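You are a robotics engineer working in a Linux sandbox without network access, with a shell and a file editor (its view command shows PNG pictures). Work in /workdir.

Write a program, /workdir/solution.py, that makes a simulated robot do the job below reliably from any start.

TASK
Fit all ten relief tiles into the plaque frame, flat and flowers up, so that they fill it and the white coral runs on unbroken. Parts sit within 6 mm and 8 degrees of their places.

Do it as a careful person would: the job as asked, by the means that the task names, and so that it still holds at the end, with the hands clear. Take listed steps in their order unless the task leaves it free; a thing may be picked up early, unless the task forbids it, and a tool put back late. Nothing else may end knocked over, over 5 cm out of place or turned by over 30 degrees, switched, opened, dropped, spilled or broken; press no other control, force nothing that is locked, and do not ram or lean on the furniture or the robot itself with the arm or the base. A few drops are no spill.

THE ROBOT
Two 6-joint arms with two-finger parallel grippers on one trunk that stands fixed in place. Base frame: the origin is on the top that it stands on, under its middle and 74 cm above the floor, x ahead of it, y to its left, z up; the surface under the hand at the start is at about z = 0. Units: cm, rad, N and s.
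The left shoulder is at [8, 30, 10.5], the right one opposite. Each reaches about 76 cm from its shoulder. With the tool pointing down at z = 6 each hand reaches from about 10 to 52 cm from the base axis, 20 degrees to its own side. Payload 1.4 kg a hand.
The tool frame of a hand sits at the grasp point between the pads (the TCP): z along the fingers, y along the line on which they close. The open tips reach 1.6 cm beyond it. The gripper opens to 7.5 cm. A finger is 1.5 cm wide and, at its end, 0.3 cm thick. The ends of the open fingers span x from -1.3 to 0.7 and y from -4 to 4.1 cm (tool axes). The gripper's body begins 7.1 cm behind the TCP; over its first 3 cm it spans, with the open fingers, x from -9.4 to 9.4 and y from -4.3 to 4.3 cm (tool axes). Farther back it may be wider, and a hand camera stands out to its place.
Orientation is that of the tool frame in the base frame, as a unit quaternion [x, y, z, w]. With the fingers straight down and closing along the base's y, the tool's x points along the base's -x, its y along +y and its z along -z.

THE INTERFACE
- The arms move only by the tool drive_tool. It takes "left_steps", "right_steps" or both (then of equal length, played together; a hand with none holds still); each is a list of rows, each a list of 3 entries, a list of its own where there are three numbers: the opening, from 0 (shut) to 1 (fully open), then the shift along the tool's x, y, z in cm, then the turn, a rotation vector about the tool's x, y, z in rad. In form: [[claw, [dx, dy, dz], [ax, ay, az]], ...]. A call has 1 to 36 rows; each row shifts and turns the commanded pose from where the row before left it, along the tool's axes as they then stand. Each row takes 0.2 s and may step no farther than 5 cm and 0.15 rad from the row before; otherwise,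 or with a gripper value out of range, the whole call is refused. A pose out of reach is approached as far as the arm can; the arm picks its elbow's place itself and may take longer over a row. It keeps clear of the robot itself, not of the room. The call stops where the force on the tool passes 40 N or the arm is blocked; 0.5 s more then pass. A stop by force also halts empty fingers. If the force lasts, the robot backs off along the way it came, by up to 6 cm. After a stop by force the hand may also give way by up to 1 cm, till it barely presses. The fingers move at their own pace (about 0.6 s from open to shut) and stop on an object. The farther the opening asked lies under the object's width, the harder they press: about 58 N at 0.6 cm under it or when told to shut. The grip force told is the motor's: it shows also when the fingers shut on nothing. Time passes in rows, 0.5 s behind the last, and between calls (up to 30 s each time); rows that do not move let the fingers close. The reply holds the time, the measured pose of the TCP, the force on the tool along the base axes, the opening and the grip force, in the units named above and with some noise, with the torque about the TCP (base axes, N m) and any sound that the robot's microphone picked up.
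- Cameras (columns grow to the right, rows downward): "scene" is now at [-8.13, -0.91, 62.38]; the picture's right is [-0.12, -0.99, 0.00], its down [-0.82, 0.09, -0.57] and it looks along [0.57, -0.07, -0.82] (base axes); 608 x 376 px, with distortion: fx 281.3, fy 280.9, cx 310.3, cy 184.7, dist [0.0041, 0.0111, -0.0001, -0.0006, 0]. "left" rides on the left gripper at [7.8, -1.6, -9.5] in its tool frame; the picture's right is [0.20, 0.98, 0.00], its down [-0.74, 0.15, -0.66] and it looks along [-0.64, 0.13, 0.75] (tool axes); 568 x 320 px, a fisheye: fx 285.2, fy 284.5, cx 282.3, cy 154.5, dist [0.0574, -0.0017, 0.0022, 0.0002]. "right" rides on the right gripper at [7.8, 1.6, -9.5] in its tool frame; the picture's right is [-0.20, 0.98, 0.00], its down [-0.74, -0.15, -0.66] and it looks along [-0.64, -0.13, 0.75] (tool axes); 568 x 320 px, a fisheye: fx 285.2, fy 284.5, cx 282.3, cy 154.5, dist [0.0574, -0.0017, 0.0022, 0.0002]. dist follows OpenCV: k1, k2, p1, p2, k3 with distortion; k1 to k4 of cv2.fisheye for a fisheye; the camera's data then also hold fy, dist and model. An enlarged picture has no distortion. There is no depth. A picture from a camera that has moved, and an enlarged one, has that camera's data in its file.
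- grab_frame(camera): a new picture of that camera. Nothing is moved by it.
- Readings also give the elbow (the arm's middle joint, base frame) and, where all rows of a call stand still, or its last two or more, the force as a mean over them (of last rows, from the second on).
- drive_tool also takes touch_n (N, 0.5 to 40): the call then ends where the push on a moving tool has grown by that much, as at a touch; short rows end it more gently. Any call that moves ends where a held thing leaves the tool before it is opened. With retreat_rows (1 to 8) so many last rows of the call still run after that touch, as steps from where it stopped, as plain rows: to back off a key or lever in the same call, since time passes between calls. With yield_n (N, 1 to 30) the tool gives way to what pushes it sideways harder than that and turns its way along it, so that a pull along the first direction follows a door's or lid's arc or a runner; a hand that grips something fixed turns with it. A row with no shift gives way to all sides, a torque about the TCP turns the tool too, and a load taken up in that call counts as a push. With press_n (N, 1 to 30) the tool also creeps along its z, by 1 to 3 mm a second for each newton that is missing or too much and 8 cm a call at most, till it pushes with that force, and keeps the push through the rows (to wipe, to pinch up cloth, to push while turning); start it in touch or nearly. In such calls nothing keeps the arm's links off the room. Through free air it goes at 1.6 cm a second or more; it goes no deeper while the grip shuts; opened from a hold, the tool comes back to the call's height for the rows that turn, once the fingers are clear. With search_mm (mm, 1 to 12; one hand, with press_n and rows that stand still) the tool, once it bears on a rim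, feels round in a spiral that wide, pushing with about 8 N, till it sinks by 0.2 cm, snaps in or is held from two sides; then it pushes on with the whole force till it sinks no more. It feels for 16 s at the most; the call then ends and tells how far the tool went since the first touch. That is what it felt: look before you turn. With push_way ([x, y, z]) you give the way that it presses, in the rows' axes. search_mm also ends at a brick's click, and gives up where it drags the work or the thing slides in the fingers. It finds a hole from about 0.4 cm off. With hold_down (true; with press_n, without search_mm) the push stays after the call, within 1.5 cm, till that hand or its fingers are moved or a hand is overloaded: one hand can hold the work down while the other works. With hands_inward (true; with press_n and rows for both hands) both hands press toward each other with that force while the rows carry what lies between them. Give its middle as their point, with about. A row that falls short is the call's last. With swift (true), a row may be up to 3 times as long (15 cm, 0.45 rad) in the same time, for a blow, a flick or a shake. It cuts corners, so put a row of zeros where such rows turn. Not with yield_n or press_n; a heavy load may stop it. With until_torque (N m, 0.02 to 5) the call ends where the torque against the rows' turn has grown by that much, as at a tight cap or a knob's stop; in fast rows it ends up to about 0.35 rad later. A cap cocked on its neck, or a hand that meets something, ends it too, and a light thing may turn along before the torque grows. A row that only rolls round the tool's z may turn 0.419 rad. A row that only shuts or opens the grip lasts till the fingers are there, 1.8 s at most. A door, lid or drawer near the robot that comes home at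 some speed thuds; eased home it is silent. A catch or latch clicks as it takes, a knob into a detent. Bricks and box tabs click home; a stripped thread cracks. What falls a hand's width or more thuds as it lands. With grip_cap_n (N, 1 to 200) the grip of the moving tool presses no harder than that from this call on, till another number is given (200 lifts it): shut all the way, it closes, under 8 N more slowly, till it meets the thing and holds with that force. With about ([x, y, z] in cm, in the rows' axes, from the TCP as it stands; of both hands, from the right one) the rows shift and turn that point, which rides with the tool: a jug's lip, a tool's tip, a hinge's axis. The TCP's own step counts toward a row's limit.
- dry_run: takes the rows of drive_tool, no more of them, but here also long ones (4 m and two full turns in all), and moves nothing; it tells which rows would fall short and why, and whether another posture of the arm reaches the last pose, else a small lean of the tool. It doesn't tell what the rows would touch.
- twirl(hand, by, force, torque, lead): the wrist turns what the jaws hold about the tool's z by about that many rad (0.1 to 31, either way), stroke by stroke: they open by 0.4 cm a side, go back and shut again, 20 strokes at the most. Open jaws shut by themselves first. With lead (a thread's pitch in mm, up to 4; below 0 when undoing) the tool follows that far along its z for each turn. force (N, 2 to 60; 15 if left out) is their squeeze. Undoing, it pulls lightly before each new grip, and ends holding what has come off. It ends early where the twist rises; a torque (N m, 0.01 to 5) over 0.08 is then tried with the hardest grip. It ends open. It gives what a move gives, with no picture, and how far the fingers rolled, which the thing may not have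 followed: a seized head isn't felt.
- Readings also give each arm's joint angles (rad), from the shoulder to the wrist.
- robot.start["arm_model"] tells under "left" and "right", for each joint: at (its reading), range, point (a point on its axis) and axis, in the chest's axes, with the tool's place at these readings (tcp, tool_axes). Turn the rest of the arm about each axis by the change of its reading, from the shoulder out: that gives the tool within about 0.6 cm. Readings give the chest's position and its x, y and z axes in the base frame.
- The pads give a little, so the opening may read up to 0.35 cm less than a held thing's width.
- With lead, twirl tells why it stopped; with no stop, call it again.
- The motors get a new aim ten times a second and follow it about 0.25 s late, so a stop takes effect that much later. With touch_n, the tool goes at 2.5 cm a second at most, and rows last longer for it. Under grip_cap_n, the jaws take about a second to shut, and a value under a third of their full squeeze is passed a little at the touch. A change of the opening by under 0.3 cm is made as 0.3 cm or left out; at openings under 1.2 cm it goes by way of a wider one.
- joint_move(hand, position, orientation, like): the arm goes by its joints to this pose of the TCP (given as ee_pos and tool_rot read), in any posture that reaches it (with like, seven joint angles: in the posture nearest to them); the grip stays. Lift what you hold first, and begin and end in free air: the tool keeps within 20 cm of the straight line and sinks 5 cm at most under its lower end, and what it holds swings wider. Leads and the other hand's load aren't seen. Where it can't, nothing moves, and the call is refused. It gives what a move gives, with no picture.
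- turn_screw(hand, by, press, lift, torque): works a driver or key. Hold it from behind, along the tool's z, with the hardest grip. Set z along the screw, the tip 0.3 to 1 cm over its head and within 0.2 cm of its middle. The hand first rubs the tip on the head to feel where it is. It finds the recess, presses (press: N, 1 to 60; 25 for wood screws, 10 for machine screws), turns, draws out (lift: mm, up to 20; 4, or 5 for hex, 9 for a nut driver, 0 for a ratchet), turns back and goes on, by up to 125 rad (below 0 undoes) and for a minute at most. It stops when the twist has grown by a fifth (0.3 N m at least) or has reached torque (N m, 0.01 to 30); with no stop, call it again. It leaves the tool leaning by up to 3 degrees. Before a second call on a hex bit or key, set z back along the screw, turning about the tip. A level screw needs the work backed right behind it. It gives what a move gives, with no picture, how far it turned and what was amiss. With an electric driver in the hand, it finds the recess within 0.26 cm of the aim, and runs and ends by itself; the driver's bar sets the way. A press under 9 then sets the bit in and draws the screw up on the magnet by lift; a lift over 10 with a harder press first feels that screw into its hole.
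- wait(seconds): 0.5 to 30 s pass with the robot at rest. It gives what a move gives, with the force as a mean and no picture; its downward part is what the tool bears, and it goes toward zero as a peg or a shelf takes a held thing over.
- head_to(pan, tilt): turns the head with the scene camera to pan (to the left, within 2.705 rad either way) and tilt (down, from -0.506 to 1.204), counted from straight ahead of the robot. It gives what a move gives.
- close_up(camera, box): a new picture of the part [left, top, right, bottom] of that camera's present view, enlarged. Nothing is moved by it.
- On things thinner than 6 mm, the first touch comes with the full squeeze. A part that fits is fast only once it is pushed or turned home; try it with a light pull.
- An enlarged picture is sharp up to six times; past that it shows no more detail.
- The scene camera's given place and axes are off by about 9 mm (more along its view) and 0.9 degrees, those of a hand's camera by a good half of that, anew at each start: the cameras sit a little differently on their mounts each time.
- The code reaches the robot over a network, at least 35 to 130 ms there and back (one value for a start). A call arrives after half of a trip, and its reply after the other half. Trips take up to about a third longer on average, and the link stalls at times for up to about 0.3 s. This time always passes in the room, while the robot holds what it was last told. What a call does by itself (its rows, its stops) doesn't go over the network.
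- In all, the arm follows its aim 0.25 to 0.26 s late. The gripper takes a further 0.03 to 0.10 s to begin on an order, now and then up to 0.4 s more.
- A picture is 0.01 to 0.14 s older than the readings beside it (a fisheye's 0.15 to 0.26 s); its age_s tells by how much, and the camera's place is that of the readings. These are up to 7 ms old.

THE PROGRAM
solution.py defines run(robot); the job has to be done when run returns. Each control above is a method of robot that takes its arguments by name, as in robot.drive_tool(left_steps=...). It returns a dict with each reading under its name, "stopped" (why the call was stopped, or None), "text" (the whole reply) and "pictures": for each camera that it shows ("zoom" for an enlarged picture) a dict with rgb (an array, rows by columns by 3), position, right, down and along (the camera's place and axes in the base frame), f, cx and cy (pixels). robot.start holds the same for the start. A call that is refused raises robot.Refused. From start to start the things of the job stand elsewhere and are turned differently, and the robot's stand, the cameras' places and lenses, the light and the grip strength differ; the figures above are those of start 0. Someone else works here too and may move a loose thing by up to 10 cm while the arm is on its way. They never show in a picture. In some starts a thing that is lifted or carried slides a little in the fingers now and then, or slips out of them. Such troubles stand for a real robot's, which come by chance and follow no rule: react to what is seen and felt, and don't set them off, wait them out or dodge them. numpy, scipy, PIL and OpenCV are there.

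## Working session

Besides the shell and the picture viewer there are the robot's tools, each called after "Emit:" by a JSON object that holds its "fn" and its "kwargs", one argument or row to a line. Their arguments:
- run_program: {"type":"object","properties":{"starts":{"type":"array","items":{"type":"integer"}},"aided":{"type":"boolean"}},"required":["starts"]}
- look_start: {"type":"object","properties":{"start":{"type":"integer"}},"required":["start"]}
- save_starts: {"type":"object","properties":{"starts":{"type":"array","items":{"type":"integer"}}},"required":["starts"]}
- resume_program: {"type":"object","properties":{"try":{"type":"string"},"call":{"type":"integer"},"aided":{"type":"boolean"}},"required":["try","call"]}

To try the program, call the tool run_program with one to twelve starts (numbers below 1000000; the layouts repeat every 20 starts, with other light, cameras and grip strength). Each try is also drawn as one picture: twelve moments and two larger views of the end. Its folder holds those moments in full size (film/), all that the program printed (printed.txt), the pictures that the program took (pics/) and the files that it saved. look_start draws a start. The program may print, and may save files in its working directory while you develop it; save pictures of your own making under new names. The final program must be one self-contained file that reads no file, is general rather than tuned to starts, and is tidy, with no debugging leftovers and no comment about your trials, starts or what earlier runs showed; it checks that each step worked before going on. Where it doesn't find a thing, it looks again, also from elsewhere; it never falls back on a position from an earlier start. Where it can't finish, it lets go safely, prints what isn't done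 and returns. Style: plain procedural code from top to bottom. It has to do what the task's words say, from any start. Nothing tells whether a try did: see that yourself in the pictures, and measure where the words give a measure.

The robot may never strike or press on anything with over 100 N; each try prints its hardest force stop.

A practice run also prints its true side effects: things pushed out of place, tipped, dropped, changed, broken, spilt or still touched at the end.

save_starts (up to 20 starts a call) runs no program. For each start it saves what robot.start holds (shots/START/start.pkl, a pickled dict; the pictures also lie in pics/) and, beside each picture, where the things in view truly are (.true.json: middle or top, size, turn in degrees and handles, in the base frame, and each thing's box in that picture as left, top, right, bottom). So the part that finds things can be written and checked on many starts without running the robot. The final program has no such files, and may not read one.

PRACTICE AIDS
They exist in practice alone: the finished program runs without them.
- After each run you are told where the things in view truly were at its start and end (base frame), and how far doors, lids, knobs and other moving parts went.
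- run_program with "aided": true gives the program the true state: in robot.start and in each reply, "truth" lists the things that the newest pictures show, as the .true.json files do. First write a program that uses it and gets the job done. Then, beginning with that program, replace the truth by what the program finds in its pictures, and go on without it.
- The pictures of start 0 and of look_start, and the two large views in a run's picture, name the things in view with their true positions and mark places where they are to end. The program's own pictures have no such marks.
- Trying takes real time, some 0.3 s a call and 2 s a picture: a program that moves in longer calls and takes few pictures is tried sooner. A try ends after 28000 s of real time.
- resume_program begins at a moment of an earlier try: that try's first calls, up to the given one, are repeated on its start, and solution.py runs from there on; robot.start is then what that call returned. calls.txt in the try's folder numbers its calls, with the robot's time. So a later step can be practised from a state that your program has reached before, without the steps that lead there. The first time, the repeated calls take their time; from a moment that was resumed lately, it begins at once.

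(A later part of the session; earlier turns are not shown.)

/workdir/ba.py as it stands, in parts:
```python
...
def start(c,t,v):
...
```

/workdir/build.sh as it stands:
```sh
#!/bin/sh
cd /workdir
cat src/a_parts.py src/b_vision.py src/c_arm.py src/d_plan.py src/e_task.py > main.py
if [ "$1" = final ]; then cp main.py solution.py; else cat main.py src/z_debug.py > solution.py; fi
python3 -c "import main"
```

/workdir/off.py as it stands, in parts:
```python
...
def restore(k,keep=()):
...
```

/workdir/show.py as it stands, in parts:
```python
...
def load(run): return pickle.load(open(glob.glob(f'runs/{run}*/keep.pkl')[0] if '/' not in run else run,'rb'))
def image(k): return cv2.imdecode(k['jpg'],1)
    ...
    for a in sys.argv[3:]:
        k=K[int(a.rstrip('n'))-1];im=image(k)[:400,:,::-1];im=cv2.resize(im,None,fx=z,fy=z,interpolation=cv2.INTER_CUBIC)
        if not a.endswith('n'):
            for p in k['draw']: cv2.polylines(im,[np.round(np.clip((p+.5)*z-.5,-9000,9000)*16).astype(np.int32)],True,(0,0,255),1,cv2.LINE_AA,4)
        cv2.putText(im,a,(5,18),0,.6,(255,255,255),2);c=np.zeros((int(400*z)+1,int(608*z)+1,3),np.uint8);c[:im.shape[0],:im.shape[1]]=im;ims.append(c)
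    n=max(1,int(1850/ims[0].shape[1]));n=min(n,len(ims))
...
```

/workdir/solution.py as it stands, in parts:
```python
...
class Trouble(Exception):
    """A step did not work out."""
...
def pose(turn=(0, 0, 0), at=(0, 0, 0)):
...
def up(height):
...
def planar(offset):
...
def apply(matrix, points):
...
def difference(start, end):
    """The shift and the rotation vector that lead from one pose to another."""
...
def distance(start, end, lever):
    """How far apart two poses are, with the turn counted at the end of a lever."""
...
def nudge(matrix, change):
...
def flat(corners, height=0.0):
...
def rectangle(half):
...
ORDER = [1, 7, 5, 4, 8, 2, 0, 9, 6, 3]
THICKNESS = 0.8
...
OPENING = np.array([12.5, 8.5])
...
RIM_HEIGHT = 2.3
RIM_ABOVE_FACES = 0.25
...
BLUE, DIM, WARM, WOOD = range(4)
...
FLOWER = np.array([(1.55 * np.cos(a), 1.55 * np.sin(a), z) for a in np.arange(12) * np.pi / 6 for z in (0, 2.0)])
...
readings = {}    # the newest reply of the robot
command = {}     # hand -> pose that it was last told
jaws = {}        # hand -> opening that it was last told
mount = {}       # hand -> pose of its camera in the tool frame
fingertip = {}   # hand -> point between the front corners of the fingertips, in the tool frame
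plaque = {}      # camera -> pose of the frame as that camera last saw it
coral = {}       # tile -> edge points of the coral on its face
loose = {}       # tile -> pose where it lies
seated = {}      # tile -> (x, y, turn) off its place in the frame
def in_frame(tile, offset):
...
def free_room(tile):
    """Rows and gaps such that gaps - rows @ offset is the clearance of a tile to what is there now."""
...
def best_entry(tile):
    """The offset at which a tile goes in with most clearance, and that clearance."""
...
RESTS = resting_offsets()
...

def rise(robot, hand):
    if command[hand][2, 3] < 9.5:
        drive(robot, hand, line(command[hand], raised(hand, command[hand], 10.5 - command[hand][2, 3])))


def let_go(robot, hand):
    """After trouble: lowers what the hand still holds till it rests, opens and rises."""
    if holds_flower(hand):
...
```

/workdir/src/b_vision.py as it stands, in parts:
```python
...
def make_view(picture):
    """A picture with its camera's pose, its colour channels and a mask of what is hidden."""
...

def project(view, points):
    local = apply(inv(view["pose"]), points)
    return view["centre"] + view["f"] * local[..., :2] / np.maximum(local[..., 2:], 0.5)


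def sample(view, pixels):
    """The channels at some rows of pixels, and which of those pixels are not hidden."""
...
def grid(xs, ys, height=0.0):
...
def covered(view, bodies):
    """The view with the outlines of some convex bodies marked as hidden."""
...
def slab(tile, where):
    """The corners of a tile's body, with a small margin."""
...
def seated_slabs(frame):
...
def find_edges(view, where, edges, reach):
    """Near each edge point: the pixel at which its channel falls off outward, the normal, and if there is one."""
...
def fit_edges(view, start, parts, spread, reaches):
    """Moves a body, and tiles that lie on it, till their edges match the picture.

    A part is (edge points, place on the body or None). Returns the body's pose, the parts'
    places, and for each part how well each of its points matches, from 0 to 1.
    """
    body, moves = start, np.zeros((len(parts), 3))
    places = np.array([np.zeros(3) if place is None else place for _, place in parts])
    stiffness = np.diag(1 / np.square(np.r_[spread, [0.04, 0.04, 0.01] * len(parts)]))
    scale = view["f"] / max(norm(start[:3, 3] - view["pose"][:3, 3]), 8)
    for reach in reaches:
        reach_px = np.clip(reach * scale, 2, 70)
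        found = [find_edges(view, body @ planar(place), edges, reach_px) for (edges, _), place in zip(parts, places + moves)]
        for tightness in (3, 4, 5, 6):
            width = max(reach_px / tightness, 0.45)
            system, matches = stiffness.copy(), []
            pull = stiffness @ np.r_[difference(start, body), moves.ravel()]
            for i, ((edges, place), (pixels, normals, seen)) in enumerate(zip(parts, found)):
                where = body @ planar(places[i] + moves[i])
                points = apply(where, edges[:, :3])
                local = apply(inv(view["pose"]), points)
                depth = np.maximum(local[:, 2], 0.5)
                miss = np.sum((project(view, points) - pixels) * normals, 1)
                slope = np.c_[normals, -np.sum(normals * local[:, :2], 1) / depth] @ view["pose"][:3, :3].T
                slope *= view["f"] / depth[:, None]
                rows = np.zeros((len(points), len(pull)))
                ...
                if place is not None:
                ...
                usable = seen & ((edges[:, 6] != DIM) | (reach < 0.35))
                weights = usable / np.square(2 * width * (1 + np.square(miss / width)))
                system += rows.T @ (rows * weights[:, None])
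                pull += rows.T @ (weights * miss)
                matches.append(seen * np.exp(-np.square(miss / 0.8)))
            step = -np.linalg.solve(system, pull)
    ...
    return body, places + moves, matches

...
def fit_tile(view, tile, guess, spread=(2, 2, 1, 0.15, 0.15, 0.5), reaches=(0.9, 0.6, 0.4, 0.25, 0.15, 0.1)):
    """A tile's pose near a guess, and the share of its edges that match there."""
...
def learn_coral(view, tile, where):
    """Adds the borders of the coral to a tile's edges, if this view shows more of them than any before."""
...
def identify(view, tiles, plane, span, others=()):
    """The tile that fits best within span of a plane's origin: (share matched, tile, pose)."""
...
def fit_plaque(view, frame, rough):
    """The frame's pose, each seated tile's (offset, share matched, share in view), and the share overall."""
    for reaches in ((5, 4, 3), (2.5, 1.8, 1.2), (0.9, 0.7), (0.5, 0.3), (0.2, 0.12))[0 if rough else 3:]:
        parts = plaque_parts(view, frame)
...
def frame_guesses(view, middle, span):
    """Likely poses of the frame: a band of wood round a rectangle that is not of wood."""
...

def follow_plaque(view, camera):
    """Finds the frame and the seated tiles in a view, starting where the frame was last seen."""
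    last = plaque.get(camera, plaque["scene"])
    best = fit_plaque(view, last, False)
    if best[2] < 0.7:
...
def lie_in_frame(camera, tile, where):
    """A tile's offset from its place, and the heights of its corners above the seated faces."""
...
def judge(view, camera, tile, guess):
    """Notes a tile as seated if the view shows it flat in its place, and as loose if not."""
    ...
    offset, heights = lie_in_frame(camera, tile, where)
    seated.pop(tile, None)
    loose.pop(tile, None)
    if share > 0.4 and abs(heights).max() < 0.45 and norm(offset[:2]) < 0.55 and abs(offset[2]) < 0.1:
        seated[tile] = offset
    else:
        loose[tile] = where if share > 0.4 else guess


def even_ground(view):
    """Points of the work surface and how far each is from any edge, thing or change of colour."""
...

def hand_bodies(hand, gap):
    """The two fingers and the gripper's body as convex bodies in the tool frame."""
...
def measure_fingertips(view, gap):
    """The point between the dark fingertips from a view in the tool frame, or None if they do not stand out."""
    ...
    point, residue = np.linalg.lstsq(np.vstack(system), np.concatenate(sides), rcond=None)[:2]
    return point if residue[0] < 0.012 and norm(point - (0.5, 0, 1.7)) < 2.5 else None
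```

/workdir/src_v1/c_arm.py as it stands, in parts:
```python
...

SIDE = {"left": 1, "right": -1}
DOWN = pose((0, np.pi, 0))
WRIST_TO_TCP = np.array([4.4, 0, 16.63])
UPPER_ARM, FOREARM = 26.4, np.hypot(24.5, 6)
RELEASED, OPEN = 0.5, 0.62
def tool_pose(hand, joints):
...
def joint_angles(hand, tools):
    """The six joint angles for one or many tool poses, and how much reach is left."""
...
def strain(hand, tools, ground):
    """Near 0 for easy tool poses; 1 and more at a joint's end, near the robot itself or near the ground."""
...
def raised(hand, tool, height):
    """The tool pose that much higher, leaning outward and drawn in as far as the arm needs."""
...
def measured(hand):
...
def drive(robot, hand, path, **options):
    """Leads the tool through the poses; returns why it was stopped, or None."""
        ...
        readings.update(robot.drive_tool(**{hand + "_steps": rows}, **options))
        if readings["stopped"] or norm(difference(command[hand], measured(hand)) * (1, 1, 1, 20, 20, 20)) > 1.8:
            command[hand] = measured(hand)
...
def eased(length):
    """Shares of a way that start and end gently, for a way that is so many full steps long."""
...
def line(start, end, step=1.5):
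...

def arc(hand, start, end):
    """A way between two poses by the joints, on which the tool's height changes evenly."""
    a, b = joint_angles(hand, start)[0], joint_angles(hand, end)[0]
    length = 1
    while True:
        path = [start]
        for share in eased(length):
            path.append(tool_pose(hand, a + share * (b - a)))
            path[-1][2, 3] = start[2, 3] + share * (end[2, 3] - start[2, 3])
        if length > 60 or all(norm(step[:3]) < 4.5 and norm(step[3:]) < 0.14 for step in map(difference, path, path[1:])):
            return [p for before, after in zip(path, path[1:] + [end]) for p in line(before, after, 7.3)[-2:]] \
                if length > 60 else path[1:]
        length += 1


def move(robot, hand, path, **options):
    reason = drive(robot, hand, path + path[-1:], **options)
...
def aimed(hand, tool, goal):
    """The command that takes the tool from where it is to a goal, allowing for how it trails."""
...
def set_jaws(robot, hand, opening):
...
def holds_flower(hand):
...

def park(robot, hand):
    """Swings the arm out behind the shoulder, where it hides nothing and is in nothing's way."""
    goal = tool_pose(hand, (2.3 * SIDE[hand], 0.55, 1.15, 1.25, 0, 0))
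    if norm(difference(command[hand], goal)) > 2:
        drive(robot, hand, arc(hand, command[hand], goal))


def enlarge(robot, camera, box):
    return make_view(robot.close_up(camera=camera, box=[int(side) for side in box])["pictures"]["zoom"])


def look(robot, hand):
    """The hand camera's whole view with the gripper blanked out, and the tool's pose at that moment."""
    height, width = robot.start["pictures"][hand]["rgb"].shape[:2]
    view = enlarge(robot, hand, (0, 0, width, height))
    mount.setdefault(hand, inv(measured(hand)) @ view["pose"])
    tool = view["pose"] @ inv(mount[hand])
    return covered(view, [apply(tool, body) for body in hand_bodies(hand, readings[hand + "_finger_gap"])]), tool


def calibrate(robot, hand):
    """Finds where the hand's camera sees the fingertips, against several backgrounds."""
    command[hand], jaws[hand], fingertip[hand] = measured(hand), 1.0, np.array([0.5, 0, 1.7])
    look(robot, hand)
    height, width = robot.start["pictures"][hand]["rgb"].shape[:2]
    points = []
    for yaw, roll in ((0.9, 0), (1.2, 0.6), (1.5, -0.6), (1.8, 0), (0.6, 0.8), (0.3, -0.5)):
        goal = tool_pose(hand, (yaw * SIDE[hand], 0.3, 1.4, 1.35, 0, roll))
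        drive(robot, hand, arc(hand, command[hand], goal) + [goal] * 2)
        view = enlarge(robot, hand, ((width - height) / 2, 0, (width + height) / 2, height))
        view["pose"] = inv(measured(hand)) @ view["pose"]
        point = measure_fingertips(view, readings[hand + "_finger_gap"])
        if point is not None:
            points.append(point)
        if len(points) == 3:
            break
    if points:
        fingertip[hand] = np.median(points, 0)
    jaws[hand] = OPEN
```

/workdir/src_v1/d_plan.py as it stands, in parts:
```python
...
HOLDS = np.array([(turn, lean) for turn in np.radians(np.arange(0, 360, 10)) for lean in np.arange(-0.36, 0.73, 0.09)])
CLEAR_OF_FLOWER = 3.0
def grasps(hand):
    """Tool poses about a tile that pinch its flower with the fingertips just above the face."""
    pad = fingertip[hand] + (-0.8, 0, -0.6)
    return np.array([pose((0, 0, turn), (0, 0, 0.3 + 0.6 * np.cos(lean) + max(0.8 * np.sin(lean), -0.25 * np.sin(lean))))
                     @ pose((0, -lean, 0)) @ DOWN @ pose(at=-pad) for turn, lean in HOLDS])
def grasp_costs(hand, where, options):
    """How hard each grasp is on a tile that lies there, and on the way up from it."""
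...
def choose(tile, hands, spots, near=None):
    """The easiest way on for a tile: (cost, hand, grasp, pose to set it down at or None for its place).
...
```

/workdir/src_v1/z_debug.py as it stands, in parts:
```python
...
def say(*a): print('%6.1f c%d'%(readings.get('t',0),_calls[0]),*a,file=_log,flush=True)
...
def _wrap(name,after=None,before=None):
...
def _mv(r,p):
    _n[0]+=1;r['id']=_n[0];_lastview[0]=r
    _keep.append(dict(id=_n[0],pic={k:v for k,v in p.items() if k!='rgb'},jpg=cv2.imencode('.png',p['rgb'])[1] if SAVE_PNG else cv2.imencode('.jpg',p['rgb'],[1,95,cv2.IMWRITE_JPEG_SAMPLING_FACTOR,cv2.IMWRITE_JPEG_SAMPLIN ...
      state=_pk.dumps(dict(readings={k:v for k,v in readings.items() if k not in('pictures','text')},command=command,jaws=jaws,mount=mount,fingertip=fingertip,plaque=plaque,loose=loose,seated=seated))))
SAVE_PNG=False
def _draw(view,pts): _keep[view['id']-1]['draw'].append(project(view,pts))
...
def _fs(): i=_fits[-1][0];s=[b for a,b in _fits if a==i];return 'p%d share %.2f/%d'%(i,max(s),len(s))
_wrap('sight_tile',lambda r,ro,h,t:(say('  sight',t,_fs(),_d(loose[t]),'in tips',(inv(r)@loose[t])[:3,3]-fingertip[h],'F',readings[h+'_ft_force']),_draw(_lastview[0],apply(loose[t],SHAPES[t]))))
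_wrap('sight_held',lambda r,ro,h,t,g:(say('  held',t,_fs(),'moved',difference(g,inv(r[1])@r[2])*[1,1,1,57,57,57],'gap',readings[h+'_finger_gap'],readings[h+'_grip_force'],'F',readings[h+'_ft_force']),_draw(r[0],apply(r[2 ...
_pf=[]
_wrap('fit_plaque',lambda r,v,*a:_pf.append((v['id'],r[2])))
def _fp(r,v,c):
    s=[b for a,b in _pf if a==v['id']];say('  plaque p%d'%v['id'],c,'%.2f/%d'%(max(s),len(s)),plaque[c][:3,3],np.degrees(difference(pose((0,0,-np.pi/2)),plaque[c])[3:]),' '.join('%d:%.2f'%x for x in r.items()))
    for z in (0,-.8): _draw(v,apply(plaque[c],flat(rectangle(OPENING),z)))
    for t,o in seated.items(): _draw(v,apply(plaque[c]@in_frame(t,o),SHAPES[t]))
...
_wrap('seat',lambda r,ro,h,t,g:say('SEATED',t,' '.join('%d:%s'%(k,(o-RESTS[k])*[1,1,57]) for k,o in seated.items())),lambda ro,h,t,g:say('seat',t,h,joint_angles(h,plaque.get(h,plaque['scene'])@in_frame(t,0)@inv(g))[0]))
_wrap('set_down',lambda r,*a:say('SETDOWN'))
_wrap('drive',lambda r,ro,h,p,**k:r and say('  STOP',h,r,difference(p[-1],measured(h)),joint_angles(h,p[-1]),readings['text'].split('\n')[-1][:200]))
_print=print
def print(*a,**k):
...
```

View /workdir/pics/a.png

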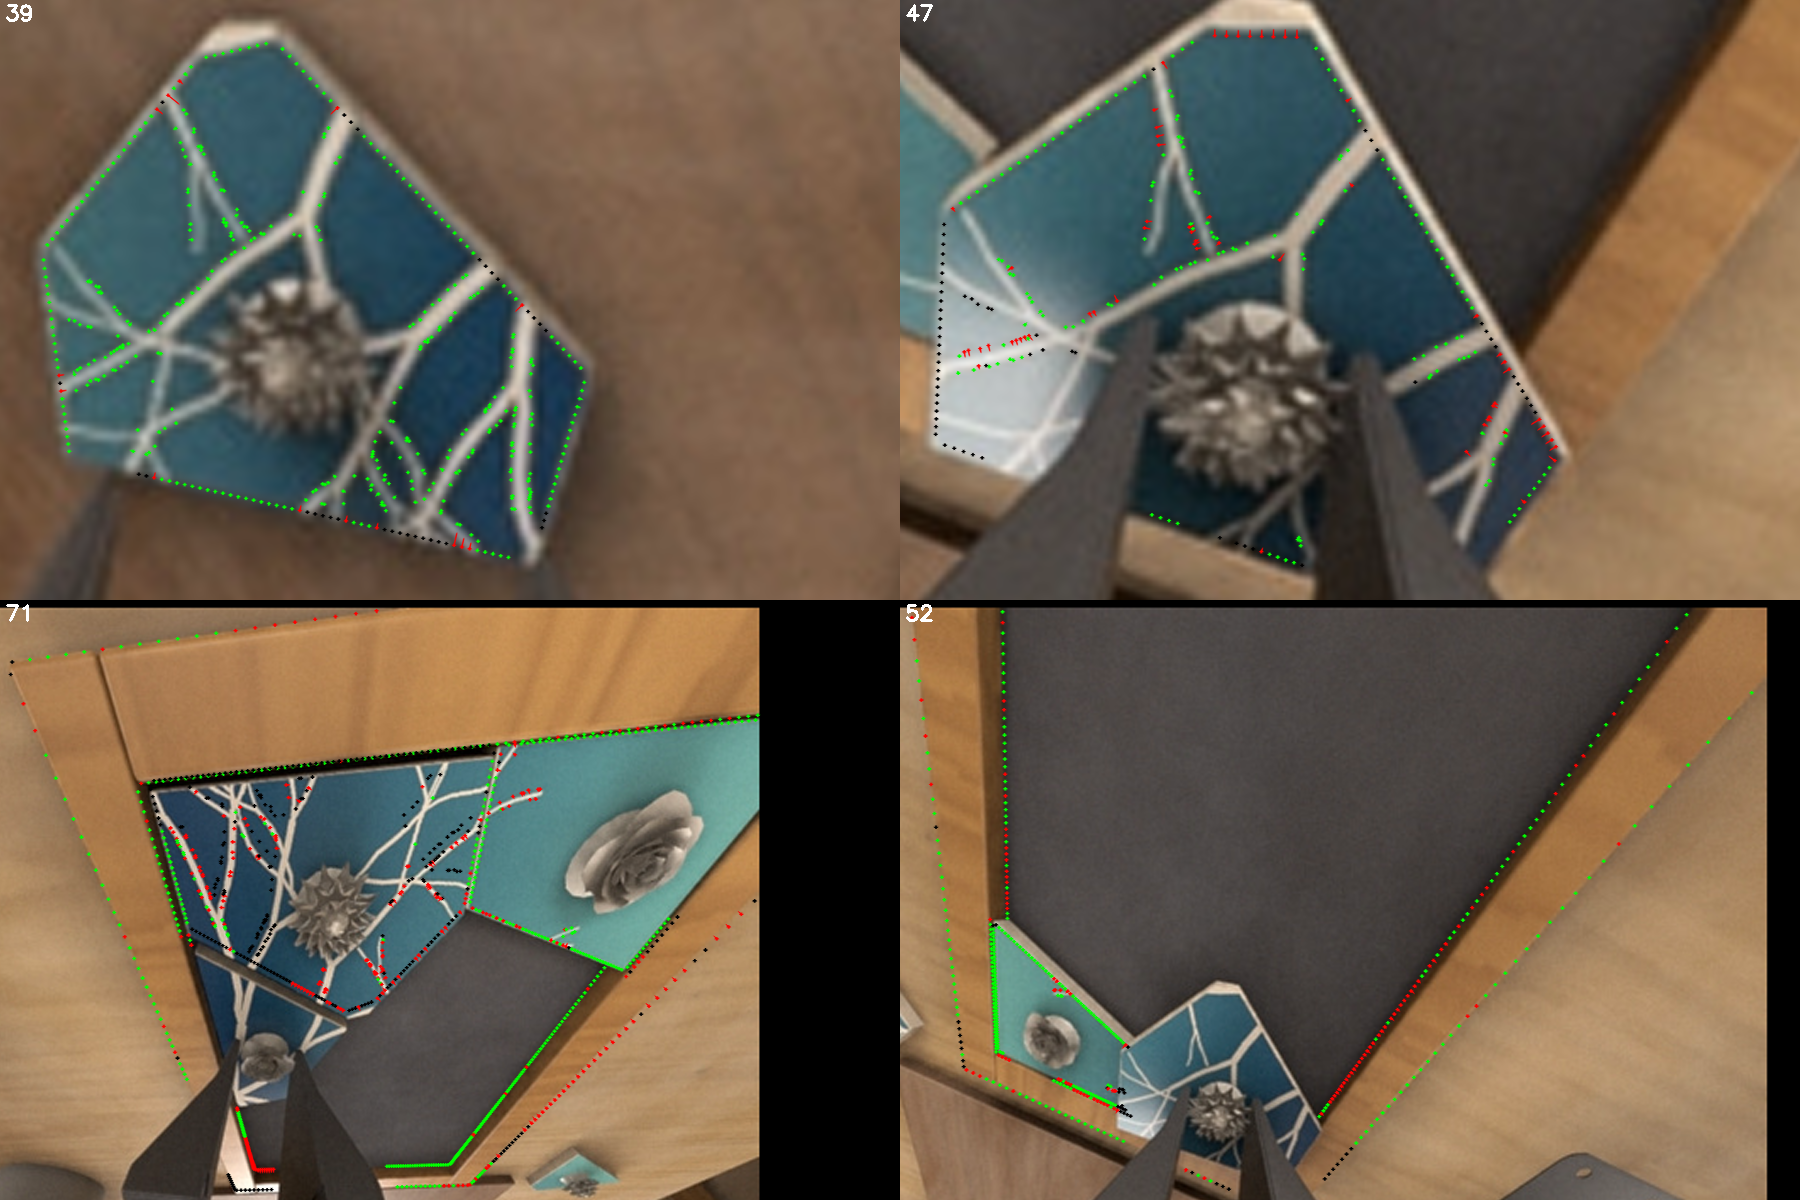

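```bash
cd /workdir && python3 - <<'E'
s=open('src/b_vision.py').read()
s=s.replace('''    scale = view["f"] / max(norm(start[:3, 3] - view["pose"][:3, 3]), 8)
    for reach in reaches:
        reach_px = np.clip(reach * scale, 2, 70)
        found = [find_edges(view, body @ planar(place), edges, reach_px) for (edges, _), place in zip(parts, places + moves)]
        for tightness in (3, 4, 5, 6):
            width = max(reach_px / tightness, 0.45)
            system, matches''','''    scales = [view["f"] / np.median(apply(inv(view["pose"]) @ start @ planar(place), edges[:, :3])[:, 2].clip(8))
              for (edges, _), place in zip(parts, places)]
    for reach in reaches:
        spans = np.clip(reach * np.array(scales), 2, 90)
        found = [find_edges(view, body @ planar(place), edges, span)
                 for (edges, _), place, span in zip(parts, places + moves, spans)]
        for tightness in (3, 4, 5, 6):
            widths = np.maximum(spans / tightness, 0.55)
            system, matches''')
s=s.replace("weights = usable / np.square(2 * width * (1 + np.square(miss / width)))","weights = usable / np.square(2 * widths[i] * (1 + np.square(miss / widths[i])))")
s=s.replace("np.exp(-np.square(miss / 0.8))","np.exp(-np.square(miss))")
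s=s.replace("(0.9, 0.7), (0.5, 0.3), (0.2, 0.12))","(0.9, 0.7), (0.55, 0.4), (0.25, 0.15, 0.1))")
s=s.replace('''    seated.pop(tile, None)
    loose.pop(tile, None)
    if share > 0.4 and abs(heights).max() < 0.45 and norm(offset[:2]) < 0.55 and abs(offset[2]) < 0.1:
        seated[tile] = offset
    else:
        loose[tile] = where if share > 0.4 else guess
''','''    if share > 0.4 and abs(heights).max() < 0.45 and norm(offset[:2]) < 0.55 and abs(offset[2]) < 0.1:
        seated.setdefault(tile, offset)
        loose.pop(tile, None)
    else:
        loose[tile] = where if share > 0.4 else guess
        seated.pop(tile, None)
''')
s=s.replace('''def project(view''','''def with_inset(wide, close):
    """A wide picture enlarged by half, with a close picture from the same camera set into it."""
    side, f = int(1.5 * len(wide["rgb"])), 1.5 * wide["f"]
    rgb = np.zeros((side, side, 3), np.uint8)
    for picture in (wide, close):
        scale = f / picture["f"]
        warp = np.c_[scale * np.eye(2), side / 2 - scale * np.array([picture["cx"], picture["cy"]])]
        cv2.warpAffine(picture["rgb"], warp, (side, side), rgb, cv2.INTER_CUBIC, cv2.BORDER_TRANSPARENT)
    return dict(wide, rgb=rgb, f=f, cx=side / 2, cy=side / 2)


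def project(view''')
open('src/b_vision.py','w').write(s)

s=open('src/c_arm.py').read()
a=s.index('def arc(');b=s.index('def move(')
s=s[:a]+'''def arc(hand, start, end):
    """A way between two poses by the joints, on which the tool's height changes evenly."""
    a, b = joint_angles(hand, start)[0], joint_angles(hand, end)[0]
    rest_a, rest_b = difference(tool_pose(hand, a), start), difference(tool_pose(hand, b), end)
    for length in range(1, 200):
        path = []
        for share in eased(length):
            path.append(nudge(tool_pose(hand, a + share * (b - a)), rest_a + share * (rest_b - rest_a)))
            path[-1][2, 3] = start[2, 3] + share * (end[2, 3] - start[2, 3])
        if all(norm(step[:3]) < 4.5 and norm(step[3:]) < 0.14 for step in map(difference, [start] + path, path)):
            break
    return path


'''+s[b:]
s=s.replace('norm(difference(command[hand], measured(hand)) * (1, 1, 1, 20, 20, 20)) > 1.8','distance(command[hand], measured(hand), 20) > 1.8')
s=s.replace('''    if norm(difference(command[hand], goal)) > 2:
''','''    if distance(command[hand], goal, 1) > 2:
        rise(robot, hand)
''')
s=s.replace('''def park(''','''def rise(robot, hand):
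    """Lifts the hand, with what it holds, above everything on the table."""
    if command[hand][2, 3] < 9.5:
        drive(robot, hand, line(command[hand], raised(hand, command[hand], 10.5 - command[hand][2, 3])))


def park(''')
a=s.index('def enlarge(')
s=s[:a]+'''def enlarge(robot, camera, box):
    return robot.close_up(camera=camera, box=[int(side) for side in box])["pictures"]["zoom"]


def hand_picture(robot, hand, whole):
    """The whole of what a hand's camera sees, or the square in its middle."""
    height, width = robot.start["pictures"][hand]["rgb"].shape[:2]
    margin = 0 if whole else (width - height) / 2
    return enlarge(robot, hand, (margin, 0, width - margin, height))


def look(robot, hand):
    """The hand camera's view with the gripper blanked out, and the tool's pose at that moment."""
    view = make_view(with_inset(hand_picture(robot, hand, True), hand_picture(robot, hand, False)))
    tool = view["pose"] @ inv(mount[hand])
    return covered(view, [apply(tool, body) for body in hand_bodies(hand, readings[hand + "_finger_gap"])]), tool


def calibrate(robot, hand):
    """Finds where the hand's camera sees the fingertips, with the table behind them averaged out."""
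    park(robot, OTHER[hand])
    pictures = []
    for yaw, roll in ((0.2, 0), (-0.1, 0.7), (-0.4, -0.7), (-0.7, 0), (-1, 0.7), (-1, -0.7), (-0.4, 1.4), (0, -1.4)):
        goal = tool_pose(hand, (yaw * SIDE[hand], 0.1, 1.7, 1.35, 0, roll))
        drive(robot, hand, arc(hand, command[hand], goal) + [goal] * 2)
        pictures.append(hand_picture(robot, hand, False))
        view = make_view(dict(pictures[-1], rgb=np.mean([picture["rgb"] for picture in pictures], 0)))
        view["pose"] = mount[hand] = inv(measured(hand)) @ view["pose"]
        point = measure_fingertips(view, readings[hand + "_finger_gap"])
        if point is not None:
            fingertip[hand] = point
            if len(pictures) >= 4:
                break
'''
s=s.replace('''SIDE = {"left": 1, "right": -1}
''','''SIDE = {"left": 1, "right": -1}
OTHER = {"left": "right", "right": "left"}
''')
open('src/c_arm.py','w').write(s)

s=open('src/d_plan.py').read()
s=s.replace("0.3 + 0.6 * np.cos(lean)","0.45 + 0.6 * np.cos(lean)")
open('src/d_plan.py','w').write(s)
E
cat > src/e_task.py <<'E'


# ---------------------------------------------------------------- looking over the table

def scene_view(robot, pan):
    for hand in SIDE:
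        park(robot, hand)
    robot.head_to(pan=pan, tilt=0.9)
    robot.wait(seconds=0.5)
    return make_view(robot.grab_frame(camera="scene")["pictures"]["scene"])


def zoom_on(robot, wide, points):
    """An enlarged scene picture around some points."""
    pixels = project(wide, points)
    size = np.array(wide["hidden"].shape[::-1])
    half = size / 2 * np.clip(max(np.ptp(pixels, axis=0) / size) * 1.1, 0.14, 1)
    middle = np.clip((pixels.min(0) + pixels.max(0)) / 2, half, size - half)
    return make_view(enlarge(robot, "scene", np.r_[middle - half, middle + half]))


def inspect_frame(robot, wide):
    """Finds the frame with the scene camera and checks the seated tiles; tells whether it was found."""
    for guess in frame_guesses(wide, (35, 0, RIM_HEIGHT - RIM_ABOVE_FACES), 28):
        view = zoom_on(robot, wide, apply(guess, flat(rectangle(OPENING + 3.5))))
        try:
            follow_plaque(view, "scene", guess)
        except Trouble:
            continue
        for tile in list(seated):
            judge(view, "scene", tile, plaque["scene"] @ in_frame(tile, seated[tile]))
        return True
    return False


def survey(robot):
    """Finds the frame and the tiles that lie about; returns the places of blue things that it is unsure of."""
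    shares, unsure = {}, []
    if not any(inspect_frame(robot, scene_view(robot, pan)) for pan in (0, 0.3, -0.3)) and not plaque:
        raise Trouble("the frame is not to be seen")
    wanted = [tile for tile in ORDER if tile not in seated]
    inside = seated_slabs(plaque["scene"])
    for pan in (0, 0.7, -0.7):
        if all(shares.get(tile, 0) > 0.65 for tile in wanted):
            break
        wide = scene_view(robot, pan)
        points = grid(np.arange(0, 72, 0.5), np.arange(-72, 72, 0.5), 1.3)
        channels, shown = sample(covered(wide, inside), project(wide, points))
        blue = shown & (channels[..., BLUE] > 8)
        count, labels = cv2.connectedComponents(cv2.dilate(blue.astype(np.uint8), np.ones((5, 5))))
        for patch in (points[blue & (labels == label)] for label in range(1, count)):
            middle = patch.mean(0)
            if len(patch) < 5 or any(norm(middle[:2] - loose[tile][:2, 3]) < 5 for tile in shares if shares[tile] > 0.65):
                continue
            view = zoom_on(robot, wide, np.r_[patch, [middle - (7, 7, 0), middle + (7, 7, 0)]])
            share, tile, where = identify(view, wanted, pose(at=middle), 6, inside)
            if share > max(shares.get(tile, 0), 0.5):
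                shares[tile], loose[tile] = share, where
            unsure.append(middle)
    return [place for place in unsure if all(norm(place[:2] - loose[tile][:2, 3]) > 5 for tile in shares)]


def look_over(robot, place):
    """Looks down on a place with a hand's camera, for any of the tiles that have not been found."""
    wanted = [tile for tile in ORDER if tile not in seated and tile not in loose]
    plane = pose(at=place)
    costs = {hand: grasp_costs(hand, up(8) @ plane, grasps(hand)) + (HOLDS[:, 1] - 0.2) ** 2 for hand in SIDE}
    hand = min(SIDE, key=lambda hand: costs[hand].min())
    park(robot, OTHER[hand])
    jaws[hand] = 1.0
    goal = up(9) @ plane @ grasps(hand)[costs[hand].argmin()]
    drive(robot, hand, arc(hand, command[hand], goal) + [goal])
    view, _ = look(robot, hand)
    share, tile, where = identify(view, wanted, plane, 15, seated_slabs(plaque.get(hand, plaque["scene"])))
    if share > 0.55:
        loose[tile] = where


def search(robot, tile):
    """Looks for a tile with the scene camera, and then all over the table with the hands' cameras."""
    sweep = [np.array([x, y, 1.3]) for x in (24, 46) for y in (-48, -24, 0, 24, 48)]
    for place in survey(robot) + sweep:
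        if tile not in loose and tile not in seated:
            look_over(robot, place)


def free_spots(robot):
    """Even patches of the work surface on which a tile can be set down: (x, y, free radius)."""
    points, radius = even_ground(scene_view(robot, 0))
    spots = []
    while radius.max() > 3.5 and len(spots) < 150:
        best = np.unravel_index(radius.argmax(), radius.shape)
        spots.append((*points[best][:2], radius[best]))
        radius[norm(points - points[best], axis=-1) < 3.2] = 0
    return spots


# ---------------------------------------------------------------- handling a tile

def at_frame(tile):
    return all(abs(apply(inv(plaque["scene"]), loose[tile][:3, 3])[:2]) < OPENING + 4)


def sight_tile(robot, hand, tile):
    """Finds the tile with the hand camera, also if it has been moved; returns the view and the tool's pose."""
    view, tool = look(robot, hand)
    where, share = fit_tile(view, tile, loose[tile])
    if share < 0.6:
        others = seated_slabs(plaque.get(hand, plaque["scene"]))
        found = identify(view, [tile], pose(at=loose[tile][:3, 3]), 14, others)
        if found[0] > share:
            share, _, where = found
    if share < 0.45:
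        del loose[tile]
        raise Trouble("the tile is not where it was seen")
    loose[tile] = where
    if share > 0.55:
        learn_coral(view, tile, where)
    return view, tool


def sight_held(robot, hand, tile, grip):
    """Finds the held tile in a new picture; returns the view without it, the tool's pose and the tile's."""
    if not holds_flower(hand):
        raise Trouble("the tile has left the fingers")
    view, tool = look(robot, hand)
    where, share = fit_tile(view, tile, tool @ grip, (0.5, 0.5, 0.5, 0.1, 0.1, 0.1), (0.35, 0.25, 0.15, 0.1))
    random = np.random.default_rng(0)
    for attempt in range(40):
        if share > 0.7 - 0.005 * attempt:
            break
        guess = nudge(tool @ grip, random.normal(0, (0.3, 0.3, 0.3, 0.12, 0.12, 0.15)) * min(attempt / 8, 1.5))
        where, share = max((where, share), fit_tile(view, tile, guess), key=lambda result: result[1])
    if share < 0.35:
        raise Trouble("the held tile cannot be made out")
    return covered(view, [slab(tile, where), apply(where, FLOWER)]), tool, where


def take_hold(robot, hand, tile, grasp):
    """Comes down on the tile's flower, looking on the way, and pinches it."""
    tool = measured(hand)
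    for height, tolerance in ((CLEAR_OF_FLOWER, 0.45), (0, 0.26)):
        for _ in range(3):
            move(robot, hand, line(command[hand], aimed(hand, tool, loose[tile] @ up(height) @ grasp)))
            before = loose[tile]
            _, tool = sight_tile(robot, hand, tile)
            if norm(loose[tile][:3, 3] - before[:3, 3]) > 2.5:
                raise Trouble("the tile has been moved")
            if distance(tool, loose[tile] @ up(height) @ grasp, 4) < tolerance:
                break
    set_jaws(robot, hand, 0)
    if not holds_flower(hand):
        raise Trouble("the fingers missed the flower")


def lift(robot, hand, tile, grasp):
    """Lifts the tile straight up and then clear of the others; returns its pose in the tool frame."""
    lifted = up(2) @ command[hand]
    move(robot, hand, line(command[hand], lifted, 0.8) + line(lifted, raised(hand, command[hand], 6.3)))
    _, tool, where = sight_held(robot, hand, tile, inv(grasp))
    return inv(tool) @ where


def back_off(robot, hand):
    """Opens the fingers a little and rises clear of the flower."""
    set_jaws(robot, hand, RELEASED)
    drive(robot, hand, line(command[hand], up(CLEAR_OF_FLOWER) @ command[hand]) + [up(CLEAR_OF_FLOWER) @ command[hand]])


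def lay_down(robot, hand, tile, grip, goal):
    """Lowers the held tile toward a tool pose till it rests, and lets go."""
    drive(robot, hand, line(command[hand], up(3.5) @ goal))
    drive(robot, hand, line(command[hand], up(-3.5) @ goal, 0.5), touch_n=4)
    loose[tile] = measured(hand) @ grip
    back_off(robot, hand)


def set_aside(robot, hand, tile, grip, spot):
    """Lays the held tile on a free spot."""
    move(robot, hand, arc(hand, command[hand], raised(hand, spot @ inv(grip), 6.5)))
    _, tool, where = sight_held(robot, hand, tile, grip)
    lay_down(robot, hand, tile, inv(tool) @ where, spot @ inv(where) @ tool)
    sight_tile(robot, hand, tile)


def ease_in(robot, hand, tile, grip):
    """Brings the held tile over its place, eases it in and slides it up to its neighbours; returns its offset."""
    frame = plaque.get(hand, up(1) @ plaque["scene"])
    move(robot, hand, arc(hand, command[hand], raised(hand, frame @ in_frame(tile, 0) @ inv(grip), 5.3)))
    hover, pushes, slides = THICKNESS + RIM_ABOVE_FACES + 0.3, 0, 0
    for _ in range(40):
        view, tool, where = sight_held(robot, hand, tile, grip)
        grip = inv(tool) @ where
        follow_plaque(view, hand)
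        offset, heights = lie_in_frame(hand, tile, where)
        target, clearance = best_entry(tile)
        rows, gaps = free_room(tile)
        astray = norm((offset - target) * (1, 1, 4))
        wiggle = 0
        if heights.max() < THICKNESS - 0.25:
            if slides == 3 or heights.mean() < 0.2 and norm((offset - RESTS[tile]) * (1, 1, 4)) < 0.08:
                return offset
            target, height, slides = RESTS[tile], 0.05, slides + 1
        elif astray > 0.8 or heights.min() > 3.8:
            height = 3
        elif heights.min() < hover + 0.4 and (astray < 0.17 or min(gaps - rows @ offset) > 0.05) and pushes % 4 < 3:
            height, wiggle, pushes = min(heights.mean() - 0.5, 0.4), 0.08 + 0.07 * (pushes % 4), pushes + 1
        else:
            height, pushes = hover, pushes + (pushes % 4 == 3)
        goal = aimed(hand, tool, plaque[hand] @ in_frame(tile, target) @ up(height) @ inv(grip))
        if strain(hand, goal, plaque[hand][2, 3]) > 2:
            raise Trouble("the place is out of reach with this grasp")
        level = goal.copy()
        level[2, 3] = max(goal[2, 3], command[hand][2, 3])
        path = line(command[hand], level)
        if wiggle:
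            path += [nudge(goal, np.array([wiggle * np.cos(1.3 * i), wiggle * np.sin(1.3 * i), 0, 0, 0, 0])
                           + max(1 - i / 5, 0) * difference(goal, level)) for i in range(1, 10)]
        move(robot, hand, path + line(path[-1], goal))
    raise Trouble("the tile does not go in")


def seat(robot, hand, tile, grip):
    """Puts the held tile into its place, lets go and checks that it lies flat there."""
    offset = ease_in(robot, hand, tile, grip)
    back_off(robot, hand)
    seated[tile] = offset
    view, _ = look(robot, hand)
    follow_plaque(view, hand)
    judge(view, hand, tile, plaque[hand] @ in_frame(tile, seated[tile]))
    if tile not in seated:
        raise Trouble("the tile does not lie flat in its place")


def approach(robot, tile):
    """Brings a hand over the tile; returns the hand, its grasp, and a spot if the tile has to be set aside first."""
    spots = []
    cost, hand, grasp, spot = choose(tile, SIDE, spots)
    if cost > 1.6:
        spots = free_spots(robot)
        cost, hand, grasp, spot = choose(tile, SIDE, spots)
    park(robot, OTHER[hand])
    jaws[hand] = OPEN
    for _ in range(3):
        before = loose[tile] @ grasp
        move(robot, hand, arc(hand, command[hand], raised(hand, before, 7.5)))
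        view, _ = sight_tile(robot, hand, tile)
        cost, _, grasp, spot = choose(tile, [hand], spots, before)
        if distance(before, loose[tile] @ grasp, 10) < 5.5:
            break
    if cost > (6 if spots else 2.5):
        raise Trouble("the tile lies otherwise than it seemed")
    if at_frame(tile):
        follow_plaque(covered(view, [slab(tile, loose[tile]), apply(loose[tile], FLOWER)]), hand)
        judge(view, hand, tile, loose[tile])
    return hand, grasp, spot


def advance(robot, tile):
    """Takes a tile to its place, or to a spot from which it can be taken there; tells whether it had to be moved."""
    hand, grasp, spot = approach(robot, tile)
    if tile in seated:
        return False
    take_hold(robot, hand, tile, grasp)
    origin = command[hand]
    try:
        grip = lift(robot, hand, tile, grasp)
        del loose[tile]
        if spot is None:
            seat(robot, hand, tile, grip)
        else:
            set_aside(robot, hand, tile, grip, spot)
    except Trouble:
        if holds_flower(hand):
            rise(robot, hand)
            drive(robot, hand, arc(hand, command[hand], raised(hand, origin, 6.3)))
            lay_down(robot, hand, tile, inv(grasp), origin)
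        raise
    rise(robot, hand)
    return True


def let_go(robot):
    """Lowers what a hand still holds till it rests, opens the hands and lifts them."""
    for hand in SIDE:
        if holds_flower(hand):
            drive(robot, hand, line(command[hand], up(-11) @ command[hand], 0.5), touch_n=4)
        if jaws[hand] == 0:
            set_jaws(robot, hand, RELEASED)
        rise(robot, hand)


# ---------------------------------------------------------------- the job

def fit_in(robot, tile):
    """Keeps at one tile till it is seated; tells whether anything may have been moved."""
    moved = False
    for _ in range(8):
        try:
            if tile not in loose and tile not in seated:
                search(robot, tile)
            if tile not in loose:
                break
            moved |= advance(robot, tile)
        except Trouble as trouble:
            print(f"Tile {tile}: {trouble}.")
            let_go(robot)
            moved = True
    return moved


def run(robot):
    for known in (plaque, coral, loose, seated):
        known.clear()
    readings.update(robot.wait(seconds=0.5))
    for hand in SIDE:
        command[hand], jaws[hand], fingertip[hand] = measured(hand), 1.0, FINGERTIP
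    try:
        for hand in SIDE:
            calibrate(robot, hand)
        survey(robot)
        for _ in range(4):
            if not any([fit_in(robot, tile) for tile in ORDER]):
                break
            survey(robot)
    except (Trouble, robot.Refused) as trouble:
        print(f"Stopped: {trouble}.")
        for hand in SIDE:
            command[hand] = measured(hand)
    let_go(robot)
    for hand in SIDE:
        park(robot, hand)
    left = [tile for tile in sorted(ORDER) if tile not in seated]
    print(f"Not done: tiles {left} are not in their places." if left else "All ten tiles lie flat in their places.")
E
python3 - <<'E'
s=open('/workdir/src/b_vision.py').read()
s=s.replace('''def follow_plaque(view, camera):
    """Finds the frame and the seated tiles in a view, starting where the frame was last seen."""
    last = plaque.get(camera, plaque["scene"])
''','''def follow_plaque(view, camera, guess=None):
    """Finds the frame and the seated tiles in a view, starting at a guess or where the frame was last seen."""
    last = plaque.get(camera, plaque["scene"]) if guess is None else guess
''')
s=s.replace("norm(point - (0.5, 0, 1.7))","norm(point - FINGERTIP)")
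s=s.replace('''def hand_bodies(''','''FINGERTIP = np.array([0.5, 0, 1.7])


def hand_bodies(''')
open('/workdir/src/b_vision.py','w').write(s)
s=open('/workdir/src/z_debug.py').read()
s=s.replace("cv2.imencode('.png',p['rgb'])[1] if SAVE_PNG else cv2.imencode('.jpg',p['rgb'],[1,95,","cv2.imencode('.jpg',p['rgb'].astype(np.uint8),[1,94,")
s=s.replace("loose=loose,seated=seated)","loose=loose,seated=seated,coral={k:v.astype(np.float32) for k,v in coral.items()})")
s=s.replace("(inv(r)@loose[t])","(inv(r[1])@loose[t])").replace("'F',readings[h+'_ft_force']),_draw(_lastview[0]","'F',readings[h+'_ft_force'],len(coral.get(t,()))),_draw(_lastview[0]")
s=s.replace("_pf.append((v['id'],r[2]))","_pf.append((v['id'],r[2],r[1]))").replace("def _fp(r,v,c):","def _fp(r,v,c,g=None):")
s=s.replace("s=[b for a,b in _pf if a==v['id']];","s=[b for a,b,_ in _pf if a==v['id']];r=max([x for x in _pf if x[0]==v['id']],key=lambda x:x[1])[2];").replace("'%d:%.2f'%x for x in r.items()","'%d:%.2f'%(k,x[1]) for k,x in r.items()")
s=s.replace("for z in (0,-.8):","for z in (RIM_ABOVE_FACES,-THICKNESS):")
s=s.replace("_wrap('set_down',","_wrap('judge',lambda r,v,c,t,g:say('  judge',c,t,_fs(),'OK' if t in seated else 'NO'))\n_wrap('look_over',lambda r,ro,p:say('lookover',p,sorted(loose)))\n_wrap('lay_down',")
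s=s.replace("joint_angles(h,p[-1]),readings['text'].split('\\n')[-1][:200]","joint_angles(h,p[-1])[0]")
open('/workdir/src/z_debug.py','w').write(s)
s=open('/workdir/show.py').read()
s=s.replace("image(k)[:400,:,::-1]","image(k)[:600,:,::-1]").replace("np.zeros((int(400*z)+1,int(608*z)+1,3)","np.zeros((int(600*z)+1,int(852*z)+1,3)")
open('/workdir/show.py','w').write(s)
E
./build.sh; python3 - <<'E'
import sys;sys.path.insert(0,'/workdir')
from off import *
import solution
for run in ('009_start1','009_start2'):
  K=load(run)
  for ids,h in (((2,3,4),'left'),((6,7,8,9),'right')):
    out=[]
    for i in ids:
        v=restore(K[i-1])
        if v['f']<400 or v['hidden'].shape[0]<500: continue
        out.append(image(K[i-1]));v=make_view(dict(K[i-1]['pic'],rgb=np.mean(out,0)));v['pose']=inv(measured(h))@v['pose'];print(run,h,i,measure_fingertips(v,7.5))
print(tool_pose('left',(0.2,0.1,1.7,1.35,0,0))[:3,3],tool_pose('left',(-1,0.1,1.7,1.35,0,0))[:3,3])
E
grep tip runs/009_start1/log.txt | head -9
```

```text
009_start1 left 2 [ 0.53 -0.21  1.2 ]
009_start1 left 3 [ 0.51 -0.13  1.21]
009_start1 left 4 [ 0.51 -0.17  1.18]
009_start1 right 6 None
009_start1 right 7 [ 0.54 -0.    1.47]
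009_start1 right 8 [ 0.53 -0.1   1.46]
009_start2 left 2 [-0.13 -0.29  2.16]
009_start2 left 3 [-0.06 -0.22  2.15]
009_start2 left 4 [-0.13 -0.3   2.2 ]
009_start2 right 6 None
009_start2 right 7 None
009_start2 right 8 None
009_start2 right 9 None
[30.75 35.02 13.05] [19.65  8.75 13.05]
   4.5 c4   tips 2 [ 0.54 -0.21  1.13]
   7.6 c6   tips 3 [ 0.5  -0.13  1.11]
  10.6 c8   tips 4 [ 0.52 -0.16  1.08]
  10.6 c8 tip left [ 0.52 -0.16  1.11]
  14.2 c11   tips 6 [ 0.61 -0.05  1.39]
  16.0 c13   tips 7 [ 0.56 -0.03  1.37]
  20.6 c15   tips 8 [ 0.47 -0.09  1.41]
  20.6 c15 tip right [ 0.56 -0.05  1.39]
  53.3 c40   sight 1 p23 share 0.98/1 [  23.48   29.92    1.96    4.49 -113.48] in tips [-1.14 -1.38  8.24] F [0.6, 0.9, 0.8]
```

```bash
cd /workdir && sed -i 's/0.45 + 0.6 \* np.cos/0.4 + 0.6 * np.cos/' src/d_plan.py && ./build.sh
```

```text
(no output)
```

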